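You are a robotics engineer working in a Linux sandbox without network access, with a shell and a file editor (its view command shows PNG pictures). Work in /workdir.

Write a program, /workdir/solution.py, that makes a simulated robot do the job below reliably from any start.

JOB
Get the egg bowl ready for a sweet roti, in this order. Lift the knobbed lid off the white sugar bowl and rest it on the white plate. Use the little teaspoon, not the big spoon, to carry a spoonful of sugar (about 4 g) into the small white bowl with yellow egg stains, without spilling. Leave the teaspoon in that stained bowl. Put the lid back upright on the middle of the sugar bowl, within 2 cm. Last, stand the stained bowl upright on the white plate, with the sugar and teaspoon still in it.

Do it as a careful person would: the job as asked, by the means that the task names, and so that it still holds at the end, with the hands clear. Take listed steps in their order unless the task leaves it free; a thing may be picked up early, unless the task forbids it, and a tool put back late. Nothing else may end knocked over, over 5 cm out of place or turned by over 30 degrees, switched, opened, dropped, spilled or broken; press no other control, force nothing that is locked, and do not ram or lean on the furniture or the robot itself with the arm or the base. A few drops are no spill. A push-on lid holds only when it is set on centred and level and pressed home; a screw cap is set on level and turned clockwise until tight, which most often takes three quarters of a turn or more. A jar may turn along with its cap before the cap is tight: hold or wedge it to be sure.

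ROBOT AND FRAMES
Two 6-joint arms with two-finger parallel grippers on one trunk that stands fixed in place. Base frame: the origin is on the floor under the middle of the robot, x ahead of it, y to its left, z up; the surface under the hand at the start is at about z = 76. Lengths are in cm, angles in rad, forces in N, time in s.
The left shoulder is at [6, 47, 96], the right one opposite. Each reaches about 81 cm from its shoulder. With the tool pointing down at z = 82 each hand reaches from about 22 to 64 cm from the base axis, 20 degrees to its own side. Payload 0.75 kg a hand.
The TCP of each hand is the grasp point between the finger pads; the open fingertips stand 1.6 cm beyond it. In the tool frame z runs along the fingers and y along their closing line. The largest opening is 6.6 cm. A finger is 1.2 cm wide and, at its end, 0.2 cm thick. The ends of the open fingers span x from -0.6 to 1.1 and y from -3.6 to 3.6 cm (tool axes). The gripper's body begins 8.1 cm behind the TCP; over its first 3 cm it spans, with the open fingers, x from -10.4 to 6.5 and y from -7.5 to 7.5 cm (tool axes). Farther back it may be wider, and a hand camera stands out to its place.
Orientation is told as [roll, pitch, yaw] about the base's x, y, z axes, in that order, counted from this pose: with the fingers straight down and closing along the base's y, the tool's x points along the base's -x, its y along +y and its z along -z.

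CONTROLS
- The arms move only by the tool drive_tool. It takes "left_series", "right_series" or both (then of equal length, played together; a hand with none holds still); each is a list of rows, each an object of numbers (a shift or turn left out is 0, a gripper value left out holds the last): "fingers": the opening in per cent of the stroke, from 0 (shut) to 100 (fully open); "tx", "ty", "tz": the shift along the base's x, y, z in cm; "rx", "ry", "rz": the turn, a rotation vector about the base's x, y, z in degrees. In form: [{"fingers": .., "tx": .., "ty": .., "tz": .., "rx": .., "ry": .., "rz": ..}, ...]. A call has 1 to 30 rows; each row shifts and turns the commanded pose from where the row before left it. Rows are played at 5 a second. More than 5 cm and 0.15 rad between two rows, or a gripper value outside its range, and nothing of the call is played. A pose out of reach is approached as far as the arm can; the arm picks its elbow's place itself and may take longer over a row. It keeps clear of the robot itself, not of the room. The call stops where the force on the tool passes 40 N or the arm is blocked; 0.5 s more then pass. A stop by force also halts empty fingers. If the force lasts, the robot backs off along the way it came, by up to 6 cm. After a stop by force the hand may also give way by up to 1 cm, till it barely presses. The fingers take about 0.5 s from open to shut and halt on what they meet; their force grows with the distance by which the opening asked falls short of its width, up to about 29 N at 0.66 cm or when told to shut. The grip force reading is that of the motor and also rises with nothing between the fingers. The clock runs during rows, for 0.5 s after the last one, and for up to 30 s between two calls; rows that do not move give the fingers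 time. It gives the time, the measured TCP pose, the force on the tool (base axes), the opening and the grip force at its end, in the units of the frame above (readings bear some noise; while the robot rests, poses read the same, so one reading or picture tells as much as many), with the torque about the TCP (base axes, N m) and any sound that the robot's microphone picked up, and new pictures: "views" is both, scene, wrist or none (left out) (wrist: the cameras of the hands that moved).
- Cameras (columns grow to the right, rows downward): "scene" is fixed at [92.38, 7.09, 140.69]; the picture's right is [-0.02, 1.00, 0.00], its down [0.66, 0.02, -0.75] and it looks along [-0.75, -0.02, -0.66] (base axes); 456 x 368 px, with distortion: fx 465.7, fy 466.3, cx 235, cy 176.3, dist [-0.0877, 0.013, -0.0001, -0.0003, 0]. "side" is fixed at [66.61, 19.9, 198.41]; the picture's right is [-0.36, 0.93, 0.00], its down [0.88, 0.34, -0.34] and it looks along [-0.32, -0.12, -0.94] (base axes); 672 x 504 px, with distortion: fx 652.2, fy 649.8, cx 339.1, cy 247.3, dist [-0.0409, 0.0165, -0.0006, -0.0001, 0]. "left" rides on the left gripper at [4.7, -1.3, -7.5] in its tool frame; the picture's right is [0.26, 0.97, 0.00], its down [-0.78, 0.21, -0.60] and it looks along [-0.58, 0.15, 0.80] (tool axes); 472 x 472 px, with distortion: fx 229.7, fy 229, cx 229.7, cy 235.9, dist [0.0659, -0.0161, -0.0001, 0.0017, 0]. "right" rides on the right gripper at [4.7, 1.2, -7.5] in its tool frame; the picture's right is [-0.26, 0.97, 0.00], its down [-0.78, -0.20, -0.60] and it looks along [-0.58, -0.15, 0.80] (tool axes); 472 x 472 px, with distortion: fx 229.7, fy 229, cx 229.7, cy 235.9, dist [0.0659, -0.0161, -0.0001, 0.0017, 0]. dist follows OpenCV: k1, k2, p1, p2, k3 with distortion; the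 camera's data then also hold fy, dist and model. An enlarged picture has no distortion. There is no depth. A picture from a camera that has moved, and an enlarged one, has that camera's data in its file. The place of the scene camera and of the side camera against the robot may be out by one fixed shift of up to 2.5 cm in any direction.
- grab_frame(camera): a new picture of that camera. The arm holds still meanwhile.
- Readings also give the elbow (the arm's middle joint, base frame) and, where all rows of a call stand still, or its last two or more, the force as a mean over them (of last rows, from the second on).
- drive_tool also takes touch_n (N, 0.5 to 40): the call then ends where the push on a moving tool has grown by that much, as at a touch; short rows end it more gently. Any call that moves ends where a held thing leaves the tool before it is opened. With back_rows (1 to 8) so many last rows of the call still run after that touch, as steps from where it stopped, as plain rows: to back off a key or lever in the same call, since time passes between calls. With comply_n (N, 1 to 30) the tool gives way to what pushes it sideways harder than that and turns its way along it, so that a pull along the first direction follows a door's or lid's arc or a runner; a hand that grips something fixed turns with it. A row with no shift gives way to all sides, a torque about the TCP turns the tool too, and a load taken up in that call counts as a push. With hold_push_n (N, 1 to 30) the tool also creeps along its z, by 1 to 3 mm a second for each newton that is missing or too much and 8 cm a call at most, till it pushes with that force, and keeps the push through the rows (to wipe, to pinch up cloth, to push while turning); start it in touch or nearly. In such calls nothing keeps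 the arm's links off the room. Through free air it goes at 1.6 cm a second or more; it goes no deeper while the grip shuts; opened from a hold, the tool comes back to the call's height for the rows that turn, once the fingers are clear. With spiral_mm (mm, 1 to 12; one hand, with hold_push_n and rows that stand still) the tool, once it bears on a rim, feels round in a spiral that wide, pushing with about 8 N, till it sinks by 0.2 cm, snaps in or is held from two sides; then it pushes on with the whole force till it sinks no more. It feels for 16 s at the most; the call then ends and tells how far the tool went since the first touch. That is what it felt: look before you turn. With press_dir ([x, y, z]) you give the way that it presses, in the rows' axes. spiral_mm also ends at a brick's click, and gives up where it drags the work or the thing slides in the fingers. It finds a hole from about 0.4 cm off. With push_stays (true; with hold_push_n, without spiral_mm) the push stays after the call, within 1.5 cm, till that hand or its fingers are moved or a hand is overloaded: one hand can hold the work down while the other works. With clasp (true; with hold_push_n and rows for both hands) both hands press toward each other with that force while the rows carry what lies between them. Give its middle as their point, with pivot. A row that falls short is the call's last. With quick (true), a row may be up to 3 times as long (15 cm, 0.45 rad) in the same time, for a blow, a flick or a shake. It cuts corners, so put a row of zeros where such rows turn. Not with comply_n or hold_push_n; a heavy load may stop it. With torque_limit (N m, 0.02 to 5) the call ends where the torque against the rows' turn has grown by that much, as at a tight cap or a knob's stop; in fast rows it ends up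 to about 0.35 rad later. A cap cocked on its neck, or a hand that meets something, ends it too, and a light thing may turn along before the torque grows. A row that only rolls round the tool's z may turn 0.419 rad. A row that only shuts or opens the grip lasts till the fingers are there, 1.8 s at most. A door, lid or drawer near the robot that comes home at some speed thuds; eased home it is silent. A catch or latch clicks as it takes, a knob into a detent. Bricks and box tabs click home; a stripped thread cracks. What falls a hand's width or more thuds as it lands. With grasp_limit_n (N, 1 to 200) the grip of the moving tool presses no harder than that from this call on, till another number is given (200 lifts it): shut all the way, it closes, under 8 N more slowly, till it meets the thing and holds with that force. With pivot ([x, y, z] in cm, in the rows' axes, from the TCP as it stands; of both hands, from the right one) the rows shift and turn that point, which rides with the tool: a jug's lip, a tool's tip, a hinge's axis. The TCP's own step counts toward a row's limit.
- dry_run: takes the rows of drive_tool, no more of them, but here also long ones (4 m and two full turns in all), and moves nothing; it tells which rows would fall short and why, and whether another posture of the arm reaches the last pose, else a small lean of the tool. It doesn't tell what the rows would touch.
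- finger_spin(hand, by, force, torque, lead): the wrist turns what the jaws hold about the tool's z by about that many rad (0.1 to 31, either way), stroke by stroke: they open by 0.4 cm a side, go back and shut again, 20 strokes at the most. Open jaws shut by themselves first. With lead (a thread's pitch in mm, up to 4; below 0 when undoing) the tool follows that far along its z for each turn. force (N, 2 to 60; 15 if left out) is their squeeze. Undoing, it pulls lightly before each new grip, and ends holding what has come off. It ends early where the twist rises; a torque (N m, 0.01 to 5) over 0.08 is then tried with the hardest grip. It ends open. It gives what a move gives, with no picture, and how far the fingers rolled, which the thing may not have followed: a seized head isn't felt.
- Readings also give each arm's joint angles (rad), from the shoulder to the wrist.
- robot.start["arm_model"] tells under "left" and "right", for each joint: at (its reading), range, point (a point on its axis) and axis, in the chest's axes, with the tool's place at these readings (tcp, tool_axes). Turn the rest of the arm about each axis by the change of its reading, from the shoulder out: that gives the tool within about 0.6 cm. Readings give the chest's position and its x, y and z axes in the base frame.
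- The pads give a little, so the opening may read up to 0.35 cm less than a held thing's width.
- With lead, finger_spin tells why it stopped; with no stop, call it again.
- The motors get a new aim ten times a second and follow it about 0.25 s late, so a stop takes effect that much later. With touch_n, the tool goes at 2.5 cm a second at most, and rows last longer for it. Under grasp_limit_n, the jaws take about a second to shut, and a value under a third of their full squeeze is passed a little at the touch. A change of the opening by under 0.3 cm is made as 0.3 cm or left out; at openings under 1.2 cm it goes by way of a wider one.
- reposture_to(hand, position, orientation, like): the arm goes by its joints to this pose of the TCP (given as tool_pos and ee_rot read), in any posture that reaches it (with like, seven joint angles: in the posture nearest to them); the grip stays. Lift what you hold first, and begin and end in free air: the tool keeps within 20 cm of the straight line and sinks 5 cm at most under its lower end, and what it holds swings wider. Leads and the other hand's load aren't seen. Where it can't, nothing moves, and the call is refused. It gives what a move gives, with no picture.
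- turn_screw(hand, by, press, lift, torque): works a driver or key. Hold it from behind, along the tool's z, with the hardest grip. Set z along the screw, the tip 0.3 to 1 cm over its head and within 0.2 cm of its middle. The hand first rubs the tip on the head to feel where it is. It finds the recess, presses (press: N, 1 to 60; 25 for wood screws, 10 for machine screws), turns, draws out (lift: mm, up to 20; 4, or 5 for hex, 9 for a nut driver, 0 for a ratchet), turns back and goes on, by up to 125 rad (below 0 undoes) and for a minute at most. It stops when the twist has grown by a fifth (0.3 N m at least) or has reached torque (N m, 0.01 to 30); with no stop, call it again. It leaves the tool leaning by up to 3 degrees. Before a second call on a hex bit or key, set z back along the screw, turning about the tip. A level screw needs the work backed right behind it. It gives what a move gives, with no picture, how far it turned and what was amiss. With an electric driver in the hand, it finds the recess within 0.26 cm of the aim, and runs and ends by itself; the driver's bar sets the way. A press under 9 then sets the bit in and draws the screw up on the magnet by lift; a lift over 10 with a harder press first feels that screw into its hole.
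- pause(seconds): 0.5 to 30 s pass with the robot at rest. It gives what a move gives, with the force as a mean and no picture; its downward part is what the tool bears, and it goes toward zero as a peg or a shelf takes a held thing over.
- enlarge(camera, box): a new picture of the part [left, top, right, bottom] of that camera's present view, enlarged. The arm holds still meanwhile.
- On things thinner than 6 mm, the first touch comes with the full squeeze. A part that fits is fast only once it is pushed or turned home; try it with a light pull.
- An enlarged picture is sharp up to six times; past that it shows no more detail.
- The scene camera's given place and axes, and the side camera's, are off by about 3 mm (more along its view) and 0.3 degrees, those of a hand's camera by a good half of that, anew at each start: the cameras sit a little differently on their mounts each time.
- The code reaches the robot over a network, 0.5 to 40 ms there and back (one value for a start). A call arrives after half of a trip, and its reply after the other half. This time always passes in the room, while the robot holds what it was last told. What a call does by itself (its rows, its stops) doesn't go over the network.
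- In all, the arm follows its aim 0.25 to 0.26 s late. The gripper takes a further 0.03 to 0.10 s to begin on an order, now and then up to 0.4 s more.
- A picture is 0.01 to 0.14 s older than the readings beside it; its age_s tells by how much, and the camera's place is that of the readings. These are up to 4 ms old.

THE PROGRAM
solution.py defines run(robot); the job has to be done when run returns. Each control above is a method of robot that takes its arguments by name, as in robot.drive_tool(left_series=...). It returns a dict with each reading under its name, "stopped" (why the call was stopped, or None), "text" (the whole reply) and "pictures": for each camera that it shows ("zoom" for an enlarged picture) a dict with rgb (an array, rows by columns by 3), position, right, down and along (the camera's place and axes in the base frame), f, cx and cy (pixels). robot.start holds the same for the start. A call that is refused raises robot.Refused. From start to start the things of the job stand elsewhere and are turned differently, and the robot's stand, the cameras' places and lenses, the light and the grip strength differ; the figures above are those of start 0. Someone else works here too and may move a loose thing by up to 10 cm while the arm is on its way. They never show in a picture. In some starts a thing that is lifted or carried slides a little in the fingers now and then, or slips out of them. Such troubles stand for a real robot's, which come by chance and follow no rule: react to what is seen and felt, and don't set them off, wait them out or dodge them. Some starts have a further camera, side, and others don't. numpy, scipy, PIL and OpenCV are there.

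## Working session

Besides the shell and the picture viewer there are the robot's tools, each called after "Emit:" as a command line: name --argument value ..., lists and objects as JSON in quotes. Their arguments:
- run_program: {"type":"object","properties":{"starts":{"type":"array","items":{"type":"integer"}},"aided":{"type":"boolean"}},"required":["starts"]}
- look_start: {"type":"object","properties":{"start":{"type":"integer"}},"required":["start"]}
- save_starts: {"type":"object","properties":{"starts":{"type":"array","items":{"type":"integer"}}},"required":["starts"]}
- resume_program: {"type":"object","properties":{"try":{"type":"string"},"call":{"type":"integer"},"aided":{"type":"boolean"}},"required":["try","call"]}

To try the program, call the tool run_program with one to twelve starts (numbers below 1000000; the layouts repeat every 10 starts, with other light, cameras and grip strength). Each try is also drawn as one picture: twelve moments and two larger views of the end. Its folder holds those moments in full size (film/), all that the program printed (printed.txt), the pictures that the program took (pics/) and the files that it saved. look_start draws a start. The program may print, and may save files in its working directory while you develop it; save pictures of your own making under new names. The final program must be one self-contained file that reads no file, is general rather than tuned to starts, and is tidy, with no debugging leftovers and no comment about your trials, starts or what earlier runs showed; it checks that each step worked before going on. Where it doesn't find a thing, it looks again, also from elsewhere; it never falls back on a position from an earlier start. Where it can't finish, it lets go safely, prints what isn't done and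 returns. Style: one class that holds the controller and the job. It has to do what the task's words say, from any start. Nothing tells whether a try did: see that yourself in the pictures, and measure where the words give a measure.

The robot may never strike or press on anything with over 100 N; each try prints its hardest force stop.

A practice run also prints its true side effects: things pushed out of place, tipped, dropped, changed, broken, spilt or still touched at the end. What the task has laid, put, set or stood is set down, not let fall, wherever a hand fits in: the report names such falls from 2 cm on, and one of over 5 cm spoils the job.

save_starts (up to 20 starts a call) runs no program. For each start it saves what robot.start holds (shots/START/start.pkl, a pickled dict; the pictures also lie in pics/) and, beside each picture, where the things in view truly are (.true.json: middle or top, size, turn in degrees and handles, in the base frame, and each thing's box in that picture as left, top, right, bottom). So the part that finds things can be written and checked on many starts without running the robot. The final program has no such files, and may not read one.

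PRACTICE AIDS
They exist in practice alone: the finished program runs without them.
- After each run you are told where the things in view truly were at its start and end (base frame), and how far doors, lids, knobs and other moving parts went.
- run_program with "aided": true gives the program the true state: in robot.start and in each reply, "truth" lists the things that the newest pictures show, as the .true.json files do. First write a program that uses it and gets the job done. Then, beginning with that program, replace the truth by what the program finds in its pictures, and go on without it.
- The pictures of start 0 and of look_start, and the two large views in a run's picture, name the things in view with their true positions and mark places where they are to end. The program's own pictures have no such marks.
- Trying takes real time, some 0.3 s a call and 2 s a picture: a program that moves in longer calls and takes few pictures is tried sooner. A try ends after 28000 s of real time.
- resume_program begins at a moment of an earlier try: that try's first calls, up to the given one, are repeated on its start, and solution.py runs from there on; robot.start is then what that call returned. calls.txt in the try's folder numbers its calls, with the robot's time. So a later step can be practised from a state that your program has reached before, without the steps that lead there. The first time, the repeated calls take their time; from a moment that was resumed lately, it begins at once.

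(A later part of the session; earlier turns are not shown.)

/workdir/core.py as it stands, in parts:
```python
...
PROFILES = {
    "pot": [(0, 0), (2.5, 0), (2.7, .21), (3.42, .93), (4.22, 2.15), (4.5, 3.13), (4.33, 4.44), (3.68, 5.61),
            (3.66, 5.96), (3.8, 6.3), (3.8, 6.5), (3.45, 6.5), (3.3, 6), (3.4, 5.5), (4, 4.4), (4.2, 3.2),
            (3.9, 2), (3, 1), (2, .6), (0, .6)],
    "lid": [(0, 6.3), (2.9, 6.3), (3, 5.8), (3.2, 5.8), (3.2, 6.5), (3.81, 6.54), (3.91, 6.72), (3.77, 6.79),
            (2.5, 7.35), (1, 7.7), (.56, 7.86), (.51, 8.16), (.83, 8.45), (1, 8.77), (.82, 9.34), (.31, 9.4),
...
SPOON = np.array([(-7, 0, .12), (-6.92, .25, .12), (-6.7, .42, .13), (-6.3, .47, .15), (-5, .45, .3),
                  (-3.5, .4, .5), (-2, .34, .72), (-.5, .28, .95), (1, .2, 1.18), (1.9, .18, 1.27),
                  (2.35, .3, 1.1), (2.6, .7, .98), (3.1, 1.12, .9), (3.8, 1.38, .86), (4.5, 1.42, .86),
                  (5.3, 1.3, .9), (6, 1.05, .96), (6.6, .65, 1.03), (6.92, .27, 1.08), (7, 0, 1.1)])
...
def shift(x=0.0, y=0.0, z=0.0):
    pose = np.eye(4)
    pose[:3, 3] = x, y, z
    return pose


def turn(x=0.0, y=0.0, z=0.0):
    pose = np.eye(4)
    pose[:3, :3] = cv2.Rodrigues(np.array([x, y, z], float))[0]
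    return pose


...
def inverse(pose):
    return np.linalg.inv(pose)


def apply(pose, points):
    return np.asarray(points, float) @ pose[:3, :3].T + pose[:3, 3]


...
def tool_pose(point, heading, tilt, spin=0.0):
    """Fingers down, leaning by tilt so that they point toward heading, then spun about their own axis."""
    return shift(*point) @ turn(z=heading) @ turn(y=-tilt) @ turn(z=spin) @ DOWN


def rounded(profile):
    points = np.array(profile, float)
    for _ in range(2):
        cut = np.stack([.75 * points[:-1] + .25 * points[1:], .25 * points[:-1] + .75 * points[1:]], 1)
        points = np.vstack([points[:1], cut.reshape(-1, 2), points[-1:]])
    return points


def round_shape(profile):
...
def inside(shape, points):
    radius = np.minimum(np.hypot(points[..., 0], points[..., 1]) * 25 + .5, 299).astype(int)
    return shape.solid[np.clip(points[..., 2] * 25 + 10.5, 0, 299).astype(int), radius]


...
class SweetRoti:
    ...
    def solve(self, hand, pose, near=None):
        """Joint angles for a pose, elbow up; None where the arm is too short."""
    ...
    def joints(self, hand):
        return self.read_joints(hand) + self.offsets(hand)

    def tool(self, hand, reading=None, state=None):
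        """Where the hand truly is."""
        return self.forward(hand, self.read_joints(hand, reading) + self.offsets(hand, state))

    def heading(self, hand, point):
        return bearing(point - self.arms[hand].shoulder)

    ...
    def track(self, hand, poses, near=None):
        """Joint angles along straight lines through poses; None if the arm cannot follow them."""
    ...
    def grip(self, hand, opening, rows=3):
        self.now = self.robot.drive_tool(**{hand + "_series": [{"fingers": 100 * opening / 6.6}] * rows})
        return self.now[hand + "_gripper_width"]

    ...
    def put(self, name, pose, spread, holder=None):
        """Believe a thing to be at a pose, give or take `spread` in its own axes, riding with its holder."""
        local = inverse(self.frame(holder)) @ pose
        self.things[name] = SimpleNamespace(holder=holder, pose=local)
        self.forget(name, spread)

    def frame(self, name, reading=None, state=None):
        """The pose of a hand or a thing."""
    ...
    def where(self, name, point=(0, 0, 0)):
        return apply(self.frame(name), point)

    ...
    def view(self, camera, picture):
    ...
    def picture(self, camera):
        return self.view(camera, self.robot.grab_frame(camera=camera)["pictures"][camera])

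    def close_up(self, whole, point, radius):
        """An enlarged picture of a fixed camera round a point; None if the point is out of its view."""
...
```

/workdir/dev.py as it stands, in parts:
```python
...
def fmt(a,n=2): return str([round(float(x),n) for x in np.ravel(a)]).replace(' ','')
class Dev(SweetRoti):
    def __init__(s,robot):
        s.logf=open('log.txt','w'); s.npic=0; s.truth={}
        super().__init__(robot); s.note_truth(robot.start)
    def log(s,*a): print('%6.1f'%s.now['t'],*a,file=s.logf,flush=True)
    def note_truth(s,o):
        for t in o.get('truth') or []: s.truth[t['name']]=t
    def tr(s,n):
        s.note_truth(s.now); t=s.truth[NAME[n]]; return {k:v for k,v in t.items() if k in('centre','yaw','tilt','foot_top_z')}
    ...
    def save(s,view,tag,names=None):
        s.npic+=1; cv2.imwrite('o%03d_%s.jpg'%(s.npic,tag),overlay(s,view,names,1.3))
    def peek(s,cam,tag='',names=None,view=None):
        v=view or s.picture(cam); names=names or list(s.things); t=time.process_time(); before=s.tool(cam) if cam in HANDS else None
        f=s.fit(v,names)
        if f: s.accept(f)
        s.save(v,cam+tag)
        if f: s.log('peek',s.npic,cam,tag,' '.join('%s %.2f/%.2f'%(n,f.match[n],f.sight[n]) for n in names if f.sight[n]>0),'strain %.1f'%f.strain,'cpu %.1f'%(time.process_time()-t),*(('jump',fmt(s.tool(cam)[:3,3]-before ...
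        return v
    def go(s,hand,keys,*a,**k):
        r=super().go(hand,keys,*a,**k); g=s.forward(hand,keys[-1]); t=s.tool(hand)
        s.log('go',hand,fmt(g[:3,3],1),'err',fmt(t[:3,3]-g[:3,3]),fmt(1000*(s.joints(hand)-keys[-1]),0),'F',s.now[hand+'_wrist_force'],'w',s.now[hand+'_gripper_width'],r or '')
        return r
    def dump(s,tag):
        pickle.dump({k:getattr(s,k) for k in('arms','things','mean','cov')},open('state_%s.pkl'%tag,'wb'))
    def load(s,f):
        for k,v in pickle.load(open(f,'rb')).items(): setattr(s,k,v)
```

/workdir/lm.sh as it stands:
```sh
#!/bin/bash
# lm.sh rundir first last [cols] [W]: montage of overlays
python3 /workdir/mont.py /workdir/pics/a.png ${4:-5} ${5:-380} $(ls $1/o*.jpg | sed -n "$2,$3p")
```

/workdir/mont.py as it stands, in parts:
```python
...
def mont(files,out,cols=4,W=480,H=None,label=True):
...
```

```bash
cd /workdir && cat dev.py && cat solution.py
```

```text
import sys; sys.path.insert(0,'/workdir')
import core, pickle, time, json
from core import *
NAME={'pot':'sugar bowl','bowl':'small white bowl','plate':'used plate','spoon':'teaspoon','lid':'sugar bowl lid'}
def overlay(job,view,names=None,scale=1):
    names=names or list(job.things); im=cv2.resize(view.image[...,::-1].astype(np.uint8),None,fx=scale,fy=scale,interpolation=cv2.INTER_CUBIC)
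    cs,_=cv2.findContours((view.clear<.5).astype(np.uint8),cv2.RETR_LIST,cv2.CHAIN_APPROX_SIMPLE); cv2.drawContours(im,[(c*scale).astype(np.int32) for c in cs],-1,(255,128,0),1)
    line=job.outline(view,names,job.mean,False)
    if len(line.pixels):
        gap,worth,sight=job.find_edges(view,line,2)
        for u,g,w,s in zip(line.pixels,gap,worth,sight):
            if np.abs(u).max()<3000: cv2.circle(im,tuple(np.round(((u+.5)*scale-.5)*16).astype(int)),13,(255,0,0) if not s else (0,160,0) if w>.5 and abs(g)<1.2 else (0,0,255),-1,cv2.LINE_AA,4)
    return im
def fmt(a,n=2): return str([round(float(x),n) for x in np.ravel(a)]).replace(' ','')
class Dev(SweetRoti):
    def __init__(s,robot):
        s.logf=open('log.txt','w'); s.npic=0; s.truth={}
        super().__init__(robot); s.note_truth(robot.start)
    def log(s,*a): print('%6.1f'%s.now['t'],*a,file=s.logf,flush=True)
    def note_truth(s,o):
        for t in o.get('truth') or []: s.truth[t['name']]=t
    def tr(s,n):
        s.note_truth(s.now); t=s.truth[NAME[n]]; return {k:v for k,v in t.items() if k in('centre','yaw','tilt','foot_top_z')}
    def from_truth(s,sg=.05):
        for n in('pot','bowl','plate','spoon'):
            t=s.truth[NAME[n]]; s.put(n,shift(*t['centre'][:2],TABLE)@turn(z=np.radians(t['yaw']) if n=='spoon' else 0),[sg,sg,.01,.001,.001,.01 if n=='spoon' else 0])
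        s.put('lid',s.frame('pot'),[.03,.03,.01,.002,.002,0],'pot')
    def save(s,view,tag,names=None):
        s.npic+=1; cv2.imwrite('o%03d_%s.jpg'%(s.npic,tag),overlay(s,view,names,1.3))
    def peek(s,cam,tag='',names=None,view=None):
        v=view or s.picture(cam); names=names or list(s.things); t=time.process_time(); before=s.tool(cam) if cam in HANDS else None
        f=s.fit(v,names)
        if f: s.accept(f)
        s.save(v,cam+tag)
        if f: s.log('peek',s.npic,cam,tag,' '.join('%s %.2f/%.2f'%(n,f.match[n],f.sight[n]) for n in names if f.sight[n]>0),'strain %.1f'%f.strain,'cpu %.1f'%(time.process_time()-t),*(('jump',fmt(s.tool(cam)[:3,3]-before[:3,3]),fmt(np.degrees(rotation_between(before,s.tool(cam))),1),'dq',fmt(np.degrees(s.offsets(cam)),1)) if cam in HANDS else (fmt(s.mean[SLOTS[cam]][:3]),)))
        return v
    def go(s,hand,keys,*a,**k):
        r=super().go(hand,keys,*a,**k); g=s.forward(hand,keys[-1]); t=s.tool(hand)
        s.log('go',hand,fmt(g[:3,3],1),'err',fmt(t[:3,3]-g[:3,3]),fmt(1000*(s.joints(hand)-keys[-1]),0),'F',s.now[hand+'_wrist_force'],'w',s.now[hand+'_gripper_width'],r or '')
        return r
    def dump(s,tag):
        pickle.dump({k:getattr(s,k) for k in('arms','things','mean','cov')},open('state_%s.pkl'%tag,'wb'))
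    def load(s,f):
        for k,v in pickle.load(open(f,'rb')).items(): setattr(s,k,v)
import sys; sys.path.insert(0,'/workdir')
from dev import *
d=np.radians
def run(robot):
    j=Dev(robot); j.from_truth()
    for h in HANDS:
        j.log('fk',fmt(j.forward(h,j.read_joints(h))-j.read_pose(h),3))
        j.peek(h,view=j.view(h,robot.start['pictures'][h]))
    def to(h,pose,**k): return j.go(h,[j.solve(h,pose)],**k)
    def line(h,*poses,**k): return j.go(h,j.track(h,[j.tool(h),*poses],j.joints(h))[1:],**k)
    to('right',j.outward('right',np.array([24,-38,102.]),0),speed=4)
    L='left'
    to(L,j.outward(L,np.array([36,14,99.]),d(15)),speed=4); j.peek(L)
    knob=j.where('lid',(0,0,8.8)); tilt=d(52); hd=j.heading(L,knob)
    def at(p): return j.outward(L,p,tilt)@shift(-.27,0,-.55)
    out=np.array([np.cos(hd),np.sin(hd),0])
    to(L,j.outward(L,knob-12*out+[0,0,9],d(35))); j.peek(L)
    to(L,at(knob)@shift(z=-5),within=.3); j.peek(L)
    j.grip(L,4.0)
    for back in(-2.5,0):
        to(L,at(j.where('lid',(0,0,8.8)))@shift(z=back),speed=1,within=.15); j.peek(L)
    j.log('width',j.grip(L,0),j.now['left_gripper_force']); j.peek(L)
    j.put('lid',j.frame('lid'),[.2,.2,.2,.05,.05,0],L)
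    p=j.where('lid',(0,0,8.8))
    to(L,at(p+[0,0,5]),speed=1); j.peek(L); j.log(j.tr('lid'),fmt(j.where('lid',(0,0,7.6))))
    goal=j.where('plate',(0,0,.45+3.0))
    j.go(L,[j.solve(L,at((p+[0,0,5])*(1-f)+f*(goal+[0,0,9]))) for f in np.linspace(.1,1,10)]); j.peek(L); j.log(j.tr('lid'),fmt(j.where('lid',(0,0,7.6))))
    for dz in(3,1,.3,-.2,-.6):
        to(L,at(goal+[0,0,dz]),speed=1,within=.2 if dz>.5 else None,free=dz>.5); j.peek(L); j.log(j.tr('lid'),fmt(j.where('lid',(0,0,7.6))))
    j.grip(L,3.5); j.put('lid',j.frame('plate')@shift(z=.45-5.8),[.5,.5,.2,.01,.01,0],'plate')
    line(L,j.tool(L)@shift(z=-4),speed=1); j.peek(L); j.log(j.tr('lid'),fmt(j.where('lid',(0,0,7.6))))
    to(L,j.outward(L,j.tool(L)[:3,3]+[0,0,16],d(20)),fingers=100); j.peek(L)
    to(L,j.outward(L,np.array([24,38,102.]),0),speed=4)
    R='right'; pot=j.where('pot'); hd=j.heading(R,pot); out=np.array([np.cos(hd),np.sin(hd),0])
    to(R,j.outward(R,pot-4*out+[0,0,20],d(5)),speed=4); j.peek(R)
    to(R,j.outward(R,pot-1*out+[0,0,11],d(5))); j.peek(R)
    for cam in('scene','side'):
        w=j.peek(cam)
    to(R,j.outward(R,pot-9*out+[0,0,10],d(15))); j.peek(R)
    to(R,j.outward(R,np.array([28,-28,102.]),0),speed=4)
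    for cam in('scene','side'):
        j.peek(cam,view=j.close_up(j.view(cam,robot.start['pictures'][cam]),j.where('pot',(0,0,4)),6.5))
    j.peek('scene',view=j.close_up(j.view('scene',robot.start['pictures']['scene']),j.where('plate',(0,0,1)),9))
    j.dump('lid')
```

```bash
cd /workdir && cat > clr.py <<'EOF'
from core import *
def spoon_solid():
    P=[]
    for u in np.arange(-7,7.01,.2):
        w=np.interp(u,SPOON[:,0],SPOON[:,1]); h=np.interp(u,SPOON[:,0],SPOON[:,2])
        dep=.86*np.sqrt(max(0,1-((u-4.6)/2.4)**2))**1.3 if u>2.3 else .15
        for f in(-1,-.7,0,.7,1): P.append((u,w*f,h-dep*(1-f*f) if u>2.3 else h-.15))
    return np.array(P)
SP=spoon_solid()
def dense(p):
    p=rounded(p); w=np.r_[0,np.cumsum(np.linalg.norm(np.diff(p,axis=0),axis=1))]; t=np.arange(0,w[-1],.05)
    return np.c_[np.interp(t,w,p[:,0]),np.interp(t,w,p[:,1])]
def sp(r,z,p,roll=0): return shift(r,0,z)@turn(y=np.radians(p))@turn(x=np.radians(roll))@shift(-7,0,-1.1)
def clear(name,S):
    q=apply(S,SP); rz=np.c_[np.hypot(q[:,0],q[:,1]),q[:,2]]
    d=np.linalg.norm(rz[:,None]-dense(PROFILES[name])[None],axis=2).min(1); i=d.argmin()
    return d[i],SP[i,0]
if __name__=='__main__':
    for z in(1.6,2,2.5,3,3.5,4,4.5,5,5.5,6,6.5,7,7.5):
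        out=[]
        for m in(.3,.5):
            ok=[(p,r) for p in range(0,70) for r in np.arange(0,3.8,.2) if inside(round_shape(PROFILES['pot']),apply(sp(r,z,p),SP)).sum()==0 and clear('pot',sp(r,z,p))[0]>m] if 0 else None
            best=None; sh=round_shape(PROFILES['pot'])
            for p in range(0,70,2):
                rs=[r for r in np.arange(0,3.8,.2) if inside(sh,apply(sp(r,z,p),SP)).sum()==0 and clear('pot',sp(r,z,p))[0]>m]
                if rs: best=(p,round(rs[0],1),round(rs[-1],1)); break
            out.append(best)
        rs=[r for r in np.arange(-2,3.8,.2) if inside(sh,apply(sp(r,z,58),SP)).sum()==0 and clear('pot',sp(r,z,58))[0]>.5]
        print(z,out,'at58:',np.round(rs[:1]+rs[-1:],1))
EOF
time python clr.py
```

```text
1.6 [(42, np.float64(3.0), np.float64(3.0)), (44, np.float64(2.8), np.float64(2.8))] at58: [0.4 2.8]
2 [(38, np.float64(3.4), np.float64(3.4)), (40, np.float64(3.2), np.float64(3.2))] at58: [-0.   3.2]
2.5 [(36, np.float64(3.2), np.float64(3.6)), (38, np.float64(3.0), np.float64(3.4))] at58: [-0.   3.4]
3 [(32, np.float64(3.2), np.float64(3.6)), (34, np.float64(3.2), np.float64(3.6))] at58: [-0.   3.6]
3.5 [(28, np.float64(3.4), np.float64(3.6)), (30, np.float64(3.2), np.float64(3.6))] at58: [-0.   3.6]
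4 [(24, np.float64(3.6), np.float64(3.6)), (26, np.float64(3.4), np.float64(3.4))] at58: [-0.2  3.4]
4.5 [(22, np.float64(2.6), np.float64(3.4)), (24, np.float64(2.6), np.float64(3.2))] at58: [-0.4  3.2]
5 [(18, np.float64(2.4), np.float64(3.2)), (20, np.float64(2.4), np.float64(3.0))] at58: [-0.6  3. ]
5.5 [(14, np.float64(1.8), np.float64(3.0)), (16, np.float64(1.8), np.float64(2.8))] at58: [-1.   2.8]
6 [(10, np.float64(1.6), np.float64(3.0)), (12, np.float64(1.6), np.float64(2.8))] at58: [-1.4  2.8]
6.5 [(4, np.float64(1.6), np.float64(2.8)), (6, np.float64(1.6), np.float64(2.8))] at58: [-2.   2.8]
7 [(0, np.float64(1.4), np.float64(3.0)), (0, np.float64(1.6), np.float64(1.6))] at58: [-2.   3.6]
7.5 [(0, np.float64(0.8), np.float64(3.6)), (0, np.float64(1.2), np.float64(3.6))] at58: [-2.   3.6]
real	0m5.011s
user	0m3.924s
sys	0m1.179s
```

```bash
cd /workdir && ls runs/005_start6 runs/005_start6/pics | tail -60 | tr '\n' ' '; cat mont.py
```

```text
pics printed.txt solution.py state_lid.pkl  runs/005_start6/pics: 000_left.json 000_left.png 000_right.json 000_right.png 000_scene.json 000_scene.png 000_side.json 000_side.png 006_left.json 006_left.png 009_left.json 009_left.png 011_left.json 011_left.png 015_left.json 015_left.png 017_left.json 017_left.png 020_left.json 020_left.png 022_left.json 022_left.png 026_left.json 026_left.png 030_left.json 030_left.png 037_left.json 037_left.png 039_left.json 039_left.png 041_left.json 041_left.png 044_left.json 044_left.png 047_left.json 047_left.png 051_left.json 051_left.png 055_right.json 055_right.png 058_right.json 058_right.png 059_scene.json 059_scene.png 060_side.json 060_side.png 062_right.json 062_right.png 065_zoom.json 065_zoom.png 066_zoom.json 066_zoom.png 067_zoom.json 067_zoom.png import sys
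from PIL import Image, ImageDraw
def mont(files,out,cols=4,W=480,H=None,label=True):
    ims=[Image.open(f).convert('RGB') for f in files]
    H=H or int(W*max(i.height/i.width for i in ims))
    rows=(len(ims)+cols-1)//cols
    m=Image.new('RGB',(W*cols,H*rows))
    for k,im in enumerate(ims):
        s=min(W/im.width,H/im.height); im=im.resize((int(im.width*s),int(im.height*s)),Image.LANCZOS)
        if label: ImageDraw.Draw(im).text((3,3),files[k].split('/')[-1],fill=(255,255,0))
        m.paste(im,((k%cols)*W,(k//cols)*H))
    m.save(out)
if __name__=='__main__':
    mont(sys.argv[4:],sys.argv[1],int(sys.argv[2]),int(sys.argv[3]))
```

```bash
cd /workdir && ls runs/005_start6 | tr '\n' ' '; tail -5 runs/005_start6/calls.txt | cut -c1-200; python - <<'EOF'
import re
s=open('dev.py').read()
s=s.replace("""        super().__init__(robot); s.note_truth(robot.start)
""","""        if state:
            robot.start=dict(robot.start); robot.start.setdefault('arm_model',pickle.load(open('/workdir/shots/0/start.pkl','rb'))['arm_model'])
        super().__init__(robot); s.note_truth(robot.start)
        if state: s.load(state)
""").replace("def __init__(s,robot):","def __init__(s,robot,state=None):")
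open('dev.py','w').write(s)
EOF
cat > solution.py <<'EOF'
import sys; sys.path.insert(0,'/workdir')
from dev import *
d=np.radians
def run(robot):
    j=Dev(robot,'/workdir/runs/005_start6/state_lid.pkl')
    R='right'
    def to(h,pose,**k): return j.go(h,[j.solve(h,pose,j.joints(h))],**k)
    def line(h,*poses,**k): return j.go(h,j.track(h,[j.tool(h),*poses],j.joints(h))[1:],**k)
    tilt=d(38)
    def grasp():
        S=j.frame('spoon')
        tip=tool_pose((-3.6,0,0),0,tilt)
        low=min(apply(tip,[(.8,0,1.55),(-.23,0,1.55)])[:,2])
        return S@shift(z=-low+.0)@shift(x=-(apply(tip,(.3,0,1.2))[0]+3.6))@tip
    to(R,shift(z=9)@grasp()@shift(z=-3),speed=4); j.peek(R)
    to(R,grasp()@shift(z=-4),within=.3); j.grip(R,2.6); j.peek(R)
    to(R,shift(z=1.2)@grasp(),speed=1,within=.15); j.peek(R)
    to(R,shift(z=.4)@grasp(),speed=1,within=.15); j.peek(R)
    to(R,shift(z=-.15)@grasp(),speed=.5,free=False); j.peek(R)
    j.log('rel',fmt((inverse(grasp())@j.tool(R))[:3,3]))
    j.log('width',j.grip(R,0),j.now['right_gripper_force']); j.peek(R); j.log(j.tr('spoon'),fmt(j.where('spoon',(0,0,.7))))
    j.put('spoon',j.frame('spoon'),[.2,.1,.2,.03,.05,.02],R)
    line(R,shift(z=4)@j.tool(R),speed=1); j.peek(R); j.log(j.tr('spoon'),fmt(j.where('spoon',(0,0,.7))))
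    line(R,shift(z=10)@j.tool(R)); j.peek(R); j.log(j.tr('spoon'),fmt(j.where('spoon',(0,0,.7))))
    views={c:j.picture(c) for c in('scene','side')}
    for c in views: j.peek(c,view=j.close_up(views[c],j.where('spoon',(1,0,0)),9)); j.log(j.tr('spoon'),fmt(j.where('spoon',(0,0,.7))))
    j.dump('spoon')
EOF
```

```text
calls.txt film film.png log.txt o001_left.jpg o002_right.jpg o003_left.jpg o004_left.jpg o005_left.jpg o006_left.jpg o007_left.jpg o008_left.jpg o009_left.jpg o010_left.jpg o011_left.jpg o012_left.jpg o013_left.jpg o014_left.jpg o015_left.jpg o016_left.jpg o017_left.jpg o018_right.jpg o019_right.jpg o020_scene.jpg o021_side.jpg o022_right.jpg o023_scene.jpg o024_side.jpg o025_scene.jpg pics printed.txt solution.py state_lid.pkl 51 85.1 s grab_frame
52 88.4 s drive_tool
53 88.5 s enlarge
54 88.6 s enlarge
55 88.9 s enlarge
```

Emit:
resume_program --try "005_start6" --call 55 --aided true

```text
start 6: the program ran to its end; ended at 120 s after 29 calls; force stops 0; side effects: teaspoon is still touched; picture: runs/006_start6/film.png
truly, at the start (base frame, cm): sugar bowl lid middle [43.0, -15.0, 83.6], turned 90.0 degrees; used plate middle [41.3, 22.6, 77.0], turned 150.0 degrees; teaspoon middle [32.3, -0.3, 76.7], turned 86.0 degrees; sugar bowl middle [43.0, -15.0, 79.2], turned 90.0 degrees; small white bowl middle [49.0, -1.9, 79.1], turned 90.0 degrees; eggshell chip middle [52.0, 6.6, 76.2], turned 90.0 degrees; steel spoon middle [55.4, -8.8, 76.7], turned 27.0 degrees
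truly, at the end (base frame, cm): sugar bowl lid middle [41.9, 22.2, 78.4], turned 114.0 degrees; used plate middle [41.3, 22.6, 77.0], turned 150.0 degrees; teaspoon middle [32.2, -0.4, 90.4], turned 86.0 degrees; sugar bowl middle [43.0, -14.9, 79.2], turned 90.0 degrees; small white bowl middle [49.0, -1.9, 79.1], turned 90.0 degrees; eggshell chip middle [52.0, 6.6, 76.2], turned 90.0 degrees; steel spoon middle [55.4, -8.8, 76.7], turned 27.0 degrees; dough ball middle [39.5, 49.1, 78.1]; dough ball middle [39.2, 57.6, 78.1]; dough ball middle [47.9, 49.5, 78.1]; square steel pan middle [66.0, 7.4, 81.0], turned 56.0 degrees; dough tray middle [43.5, 58.0, 76.9], turned 92.0 degrees; dough ball middle [47.6, 58.0, 78.1]; dough ball middle [39.0, 66.2, 78.1]; big-blistered roti middle [62.3, -33.2, 80.4]; dough ball middle [47.4, 66.6, 78.1]
truly, parts that move: gas knob turns from 0 (shut) to 150 (open) degrees: 0 at the start, 0 to 0 on the way, 0 at the end
```

```bash
cd /workdir && cut -c1-220 runs/006_start6/log.txt; ./lm.sh runs/006_start6 1 12 4 330
```

```text
  93.1 go right [31.9,-6.2,89.1] err [0.03,0.18,-0.32] [3.0,13.0,-12.0,-14.0,5.0,12.0] F [-1.9, -3.5, 3.9] w 6.6 
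  93.1 peek 1 right  bowl 0.85/0.43 plate 0.89/0.90 spoon 0.51/0.87 lid 0.57/1.00 strain 1.4 cpu 0.3 jump [-0.12,0.15,0.14] [0.2,0.2,0.1] dq [-0.6,0.5,-0.3,1.4,0.2,-0.8]
  97.1 go right [31.9,-6.8,80.9] err [0.2,0.07,0.0] [1.0,1.0,2.0,29.0,-13.0,-46.0] F [-6.1, -6.6, 6.8] w 6.6 
  98.5 peek 2 right  bowl 0.22/0.03 plate 0.57/0.44 spoon 0.42/0.89 lid 0.41/0.72 strain 0.8 cpu 0.3 jump [-0.07,0.01,0.0] [-0.0,-0.1,0.4] dq [-0.6,0.5,-0.3,1.1,0.3,-0.9]
 104.4 go right [32.0,-4.4,78.9] err [-0.03,-0.01,-0.08] [0.0,1.0,1.0,6.0,-0.0,-3.0] F [1.9, 2.1, 4.8] w 2.59 
 104.4 peek 3 right  bowl 0.00/0.02 plate 0.73/0.40 spoon 0.43/0.92 lid 0.37/0.69 strain 0.6 cpu 0.2 jump [-0.05,-0.01,-0.01] [-0.0,0.1,-0.0] dq [-0.6,0.5,-0.3,1.1,0.3,-0.8]
 109.7 go right [32.0,-4.4,78.1] err [0.04,0.03,0.0] [3.0,-1.0,0.0,3.0,-8.0,-2.0] F [-1.7, -1.1, -7.1] w 2.59 
 109.7 peek 4 right  plate 0.74/0.36 spoon 0.46/0.89 lid 0.46/0.74 strain 0.4 cpu 0.2 jump [-0.02,-0.0,0.01] [0.0,0.1,-0.0] dq [-0.6,0.4,-0.2,1.2,0.3,-0.8]
 111.6 go right [32.0,-4.4,77.6] err [-0.02,0.21,0.08] [0.0,2.0,-7.0,-3.0,7.0,-4.0] F [-7.2, -7.0, 6.7] w 2.59 
 111.6 peek 5 right  plate 0.77/0.35 spoon 0.45/0.91 lid 0.42/0.72 strain 0.7 cpu 0.1 jump [0.02,0.01,0.04] [0.1,-0.0,0.0] dq [-0.6,0.4,-0.2,1.2,0.3,-0.8]
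 111.6 rel [-0.14,0.01,0.16]
 113.1 width 0.72 30.7
 113.1 peek 6 right  bowl 0.00/0.01 spoon 0.36/0.18 strain 0.4 cpu 0.1 jump [0.02,-0.01,-0.0] [-0.0,-0.0,-0.0] dq [-0.6,0.4,-0.2,1.2,0.3,-0.9]
 113.1 {'centre': [32.2, -0.3, 76.7], 'yaw': 86.0, 'tilt': 1, 'foot_top_z': [76.0, 77.5]} [32.29,-0.26,76.7]
 116.4 go right [32.1,-4.1,81.7] err [-0.36,-0.17,-0.51] [-1.0,9.0,4.0,8.0,11.0,-15.0] F [4.5, 6.4, -9.1] w 0.72 
 116.4 peek 7 right  bowl 0.55/0.08 spoon 0.65/0.19 strain 0.9 cpu 0.3 jump [0.02,-0.0,0.01] [0.0,-0.0,-0.0] dq [-0.6,0.4,-0.2,1.2,0.2,-0.8]
 116.4 {'centre': [31.9, -0.5, 80.2], 'yaw': 86.0, 'tilt': 2, 'foot_top_z': [79.4, 81.0]} [31.88,-0.47,80.09]
 119.5 go right [31.8,-4.3,91.2] err [0.3,0.06,0.27] [-2.0,-0.0,-10.0,-13.0,1.0,11.0] F [-0.1, 0.6, -10.3] w 0.72 
 119.5 peek 8 right  bowl 0.84/0.46 plate 0.72/0.39 spoon 0.58/0.19 strain 0.8 cpu 0.3 jump [-0.03,0.08,0.07] [0.1,0.0,0.1] dq [-0.6,0.4,-0.3,1.3,0.2,-0.9]
 119.5 {'centre': [32.2, -0.5, 90.4], 'yaw': 86.0, 'tilt': 2, 'foot_top_z': [89.6, 91.2]} [32.2,-0.33,90.41]
 119.5 peek 9 scene  plate 0.97/0.28 spoon 0.22/1.00 strain 0.8 cpu 0.2 [0.02,-0.46,-1.71]
 119.5 {'centre': [32.2, -0.5, 90.4], 'yaw': 86.0, 'tilt': 2, 'foot_top_z': [89.6, 91.2]} [32.26,-0.23,90.38]
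 119.5 peek 10 side  spoon 0.64/1.00 strain 1.5 cpu 0.2 [-0.19,0.63,-2.11]
 119.5 {'centre': [32.2, -0.5, 90.4], 'yaw': 86.0, 'tilt': 2, 'foot_top_z': [89.6, 91.2]} [32.28,-0.32,90.44]
```

View /workdir/pics/a.png

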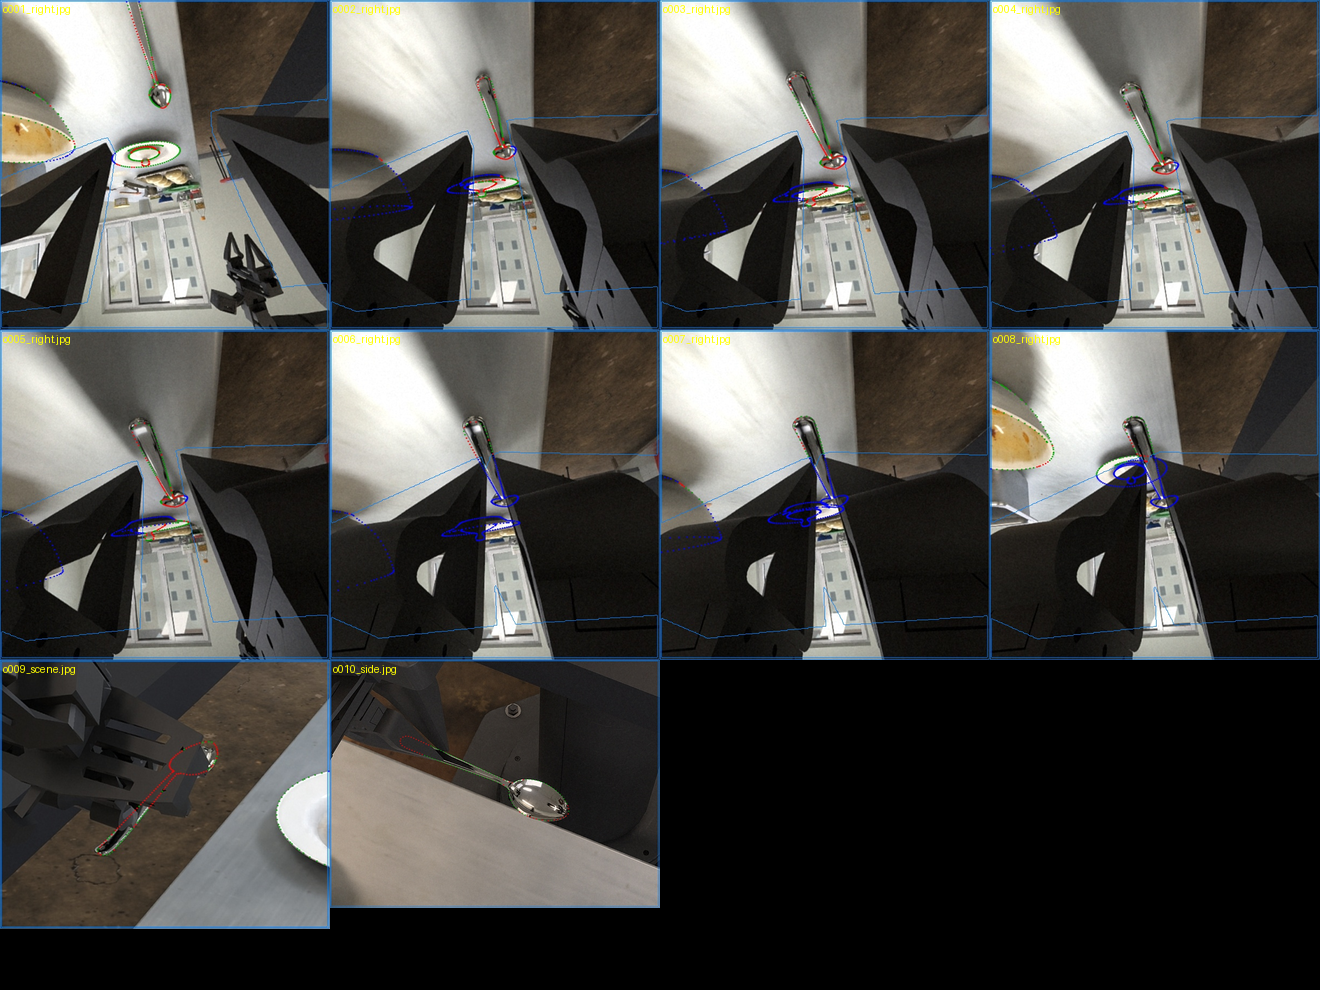

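```bash
cd /workdir && tail -1 runs/006_start6/calls.txt; cat > solution.py <<'EOF'
import sys; sys.path.insert(0,'/workdir')
from dev import *
d=np.radians
def run(robot):
    j=Dev(robot,'/workdir/runs/006_start6/state_spoon.pkl')
    R='right'
    pot=j.where('pot'); hd=j.heading(R,pot)
    def sp(r,z,p): return shift(*j.where('pot'))@turn(z=hd)@shift(r,0,z)@turn(y=d(p))@shift(-7,0,-1.1)@inverse(j.frame('spoon'))@j.tool(R)
    def line(*poses,**k):
        r=j.go(R,j.track(R,[j.tool(R),*poses],j.joints(R))[1:],**k); j.log(j.tr('spoon'),fmt(j.where('spoon',(0,0,.7))),'tip',fmt(j.where('spoon',(7,0,1.1))-pot)); return r
    views={c:j.view(c,robot.grab_frame(camera=c)['pictures'][c]) for c in('scene','side')}
    def zoom(cams=('side',)):
        for c in cams:
            v=j.close_up(views[c],j.where('spoon',(4,0,1)),5.5); j.save(v,c,['spoon']); 
    line(sp(0,14,20)); j.peek(R)
    line(sp(.6,8,56),within=.2); j.peek(R); zoom()
    line(sp(.6,4.5,56),speed=1,within=.2); j.peek(R); zoom()
    line(sp(.6,3,56),speed=.6,free=False); zoom()
    line(sp(1.0,1.8,54),speed=.6,free=False); j.peek(R); zoom()
    line(sp(2.6,1.8,44),sp(3.1,2.5,38),speed=.6,free=False); j.peek(R); zoom()
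    line(sp(3.2,3.5,30),sp(2.9,4.5,24),speed=.6,free=False); j.peek(R); zoom()
    line(sp(2.4,5.5,16),sp(2.3,6.5,7),sp(2.3,7.5,0),sp(2.3,8.5,0),speed=.6); j.peek(R); zoom(('side','scene'))
    j.dump('scoop')
EOF
```

```text
84 120.2 s enlarge
```

Emit:
resume_program --try "006_start6" --call 84 --aided true

```text
start 6: the program crashed; ended at 165 s after 30 calls; force stops 0; side effects: teaspoon is still touched; picture: runs/007_start6/film.png
truly, at the start (base frame, cm): sugar bowl lid middle [43.0, -15.0, 83.6], turned 90.0 degrees; used plate middle [41.3, 22.6, 77.0], turned 150.0 degrees; teaspoon middle [32.3, -0.3, 76.7], turned 86.0 degrees; sugar bowl middle [43.0, -15.0, 79.2], turned 90.0 degrees; small white bowl middle [49.0, -1.9, 79.1], turned 90.0 degrees; eggshell chip middle [52.0, 6.6, 76.2], turned 90.0 degrees; steel spoon middle [55.4, -8.8, 76.7], turned 27.0 degrees
truly, at the end (base frame, cm): sugar bowl lid middle [41.9, 22.2, 78.4], turned 114.0 degrees; used plate middle [41.3, 22.6, 77.0], turned 150.0 degrees; teaspoon middle [40.4, -17.4, 83.3], turned 41.0 degrees; sugar bowl middle [43.0, -14.9, 79.2], turned 90.0 degrees; small white bowl middle [49.0, -1.9, 79.1], turned 90.0 degrees; steel spoon middle [55.4, -8.8, 76.7], turned 27.0 degrees; big-blistered roti middle [62.3, -33.2, 80.4]; dough ball middle [39.5, 49.1, 78.1]; eggshell chip middle [52.0, 6.6, 76.2], turned 90.0 degrees; dough ball middle [39.2, 57.6, 78.1]; dough ball middle [47.9, 49.5, 78.1]; gas knob middle [29.3, -49.3, 66.0], turned to 0.0 degrees (shut 0.0, open 150.0); dough tray middle [43.5, 58.0, 76.9], turned 92.0 degrees; fried dough scrap middle [76.6, -18.1, 79.8], turned 90.0 degrees; square steel pan middle [66.0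, 7.4, 81.0], turned 56.0 degrees; dough ball middle [47.6, 58.0, 78.1]
truly, parts that move: gas knob turns from 0 (shut) to 150 (open) degrees: 0 at the start, 0 to 0 on the way, 0 at the end
Traceback (most recent call last):
  File "solution.py", line 22, in run
    line(sp(2.4,5.5,16),sp(2.3,6.5,7),sp(2.3,7.5,0),sp(2.3,8.5,0),speed=.6); j.peek(R); zoom(('side','scene'))
    ~~~~^^^^^^^^^^^^^^^^^^^^^^^^^^^^^^^^^^^^^^^^^^^^^^^^^^^^^^^^^^^^^^^^^^^
  File "solution.py", line 10, in line
    r=j.go(R,j.track(R,[j.tool(R),*poses],j.joints(R))[1:],**k); j.log(j.tr('spoon'),fmt(j.where('spoon',(0,0,.7))),'tip',fmt(j.where('spoon',(7,0,1.1))-pot)); return r
             ~~~~~~~~~~~~~~~~~~~~~~~~~~~~~~~~~~~~~~~~~^^^^
TypeError: 'NoneType' object is not subscriptable
```

```bash
cd /workdir && cut -c1-220 runs/007_start6/log.txt; ./lm.sh runs/007_start6 1 14 4 330
```

```text
 125.0 go right [35.5,-21.6,94.4] err [-0.28,-0.06,0.19] [4.0,-14.0,11.0,-2.0,-5.0,6.0] F [9.0, 9.2, -4.5] w 0.72 
 125.0 {'centre': [37.6, -19.7, 92.0], 'yaw': 41.0, 'tilt': 22, 'foot_top_z': [88.8, 95.3]} [37.64,-19.45,92.24] tip [-0.26,-0.04,14.26]
 125.0 peek 1 right  pot 0.63/0.47 spoon 0.33/0.19 strain 0.6 cpu 0.3 jump [0.07,-0.03,0.02] [-0.1,-0.2,0.0] dq [-0.7,0.5,-0.3,1.1,0.1,-0.8]
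 133.0 go right [39.4,-18.2,93.4] err [0.05,-0.12,-0.03] [-1.0,4.0,-4.0,-4.0,6.0,2.0] F [9.3, 6.6, -0.4] w 0.72 
 133.0 {'centre': [40.0, -17.8, 89.5], 'yaw': 41.0, 'tilt': 59, 'foot_top_z': [83.1, 95.9]} [40.28,-17.54,89.54] tip [0.49,0.2,7.93]
 133.0 peek 2 right  spoon 0.38/0.19 strain 0.2 cpu 0.3 jump [-0.0,-0.0,0.0] [0.0,0.0,0.0] dq [-0.7,0.5,-0.3,1.1,0.1,-0.8]
 140.0 go right [39.4,-18.2,89.9] err [-0.2,-0.29,0.03] [-1.0,-5.0,11.0,-2.0,4.0,1.0] F [2.6, 2.9, 5.3] w 0.72 
 140.0 {'centre': [39.7, -18.0, 86.1], 'yaw': 41.0, 'tilt': 59, 'foot_top_z': [79.7, 92.5]} [40.01,-17.72,86.1] tip [0.21,0.02,4.48]
 140.0 peek 4 right  spoon 0.44/0.19 strain 0.2 cpu 0.3 jump [-0.0,-0.0,0.0] [0.0,0.0,-0.0] dq [-0.7,0.5,-0.3,1.2,0.1,-0.8]
 142.0 go right [39.4,-18.2,88.4] err [0.23,0.04,0.21] [-3.0,-5.0,-2.0,1.0,-6.0,4.0] F [0.7, 1.6, 5.0] w 0.72 
 142.0 {'centre': [40.2, -17.6, 84.9], 'yaw': 41.0, 'tilt': 58, 'foot_top_z': [78.6, 91.2]} [40.51,-17.33,84.8] tip [0.8,0.48,3.28]
 144.3 go right [39.5,-18.2,87.0] err [0.18,0.22,0.13] [-0.0,1.0,-8.0,3.0,-2.0,5.0] F [4.3, 4.3, 4.1] w 0.72 
 144.3 {'centre': [40.3, -17.2, 83.5], 'yaw': 41.0, 'tilt': 55, 'foot_top_z': [77.3, 89.6]} [40.6,-17.02,83.37] tip [1.02,0.92,1.99]
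 144.3 peek 7 right  bowl 0.71/0.03 spoon 0.25/0.19 strain 0.4 cpu 0.3 jump [-0.05,-0.02,-0.02] [-0.0,0.1,0.0] dq [-0.7,0.5,-0.3,1.2,0.2,-0.8]
 154.6 go right [39.3,-18.3,85.8] err [0.14,0.35,0.01] [3.0,9.0,-15.0,3.0,5.0,5.0] F [12.4, 12.3, -2.9] w 0.72 
 154.6 {'centre': [41.0, -16.5, 82.7], 'yaw': 41.0, 'tilt': 39, 'foot_top_z': [77.7, 87.6]} [41.12,-16.4,82.51] tip [2.49,2.37,2.52]
 154.6 peek 9 right  pot 0.75/0.12 spoon 0.46/0.19 strain 0.6 cpu 0.3 jump [0.1,0.01,0.02] [0.0,-0.2,0.1] dq [-0.7,0.5,-0.3,1.0,0.0,-0.8]
 164.9 go right [38.0,-19.4,85.6] err [0.33,0.14,0.33] [-1.0,-2.0,-8.0,-5.0,-1.0,11.0] F [5.1, 5.3, -5.3] w 0.72 
 164.9 {'centre': [40.4, -17.4, 83.3], 'yaw': 41.0, 'tilt': 25, 'foot_top_z': [79.6, 87.0]} [40.59,-17.27,83.35] tip [2.62,2.0,4.94]
 164.9 peek 11 right  pot 0.64/0.16 spoon 0.44/0.19 strain 0.2 cpu 0.3 jump [0.01,-0.01,-0.0] [-0.0,-0.0,0.0] dq [-0.7,0.5,-0.3,1.0,0.0,-0.8]
```

View /workdir/pics/a.png

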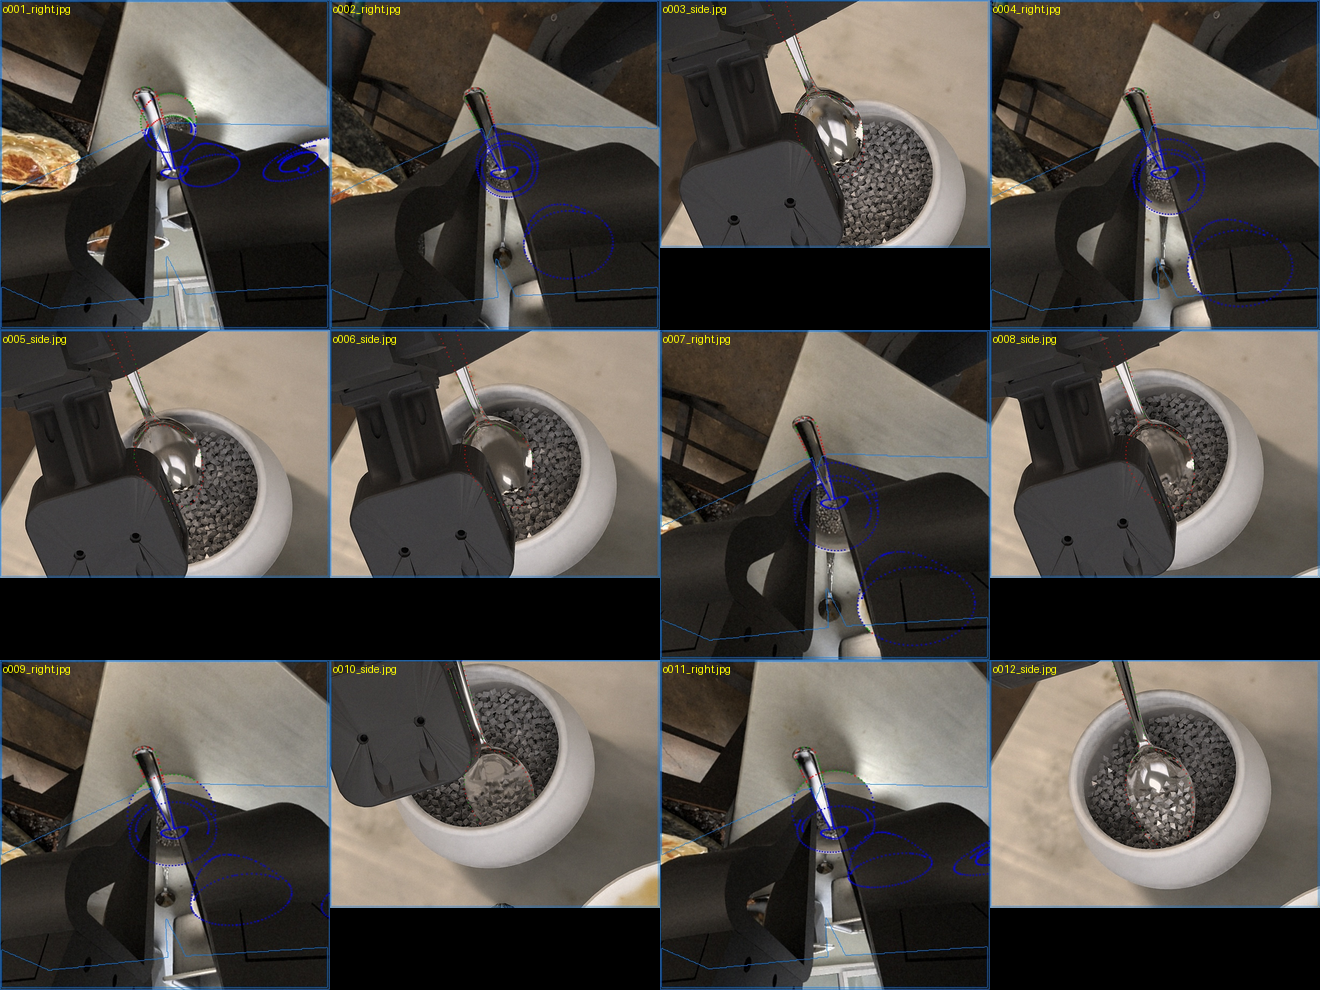

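```bash
cd /workdir && ls runs/007_start6/pics | grep png | tr '\n' ' '; python - <<'EOF'
import glob
from mont import mont
f=sorted(glob.glob('runs/007_start6/pics/*zoom.png'))
mont([f[-3],f[-1]],'pics/a.png',2,672)
EOF
```

```text
104_zoom.png 105_scene.png 106_side.png 108_right.png 113_right.png 114_zoom.png 122_right.png 123_zoom.png 125_zoom.png 128_right.png 129_zoom.png 133_right.png 134_zoom.png 138_right.png 139_zoom.png 
```

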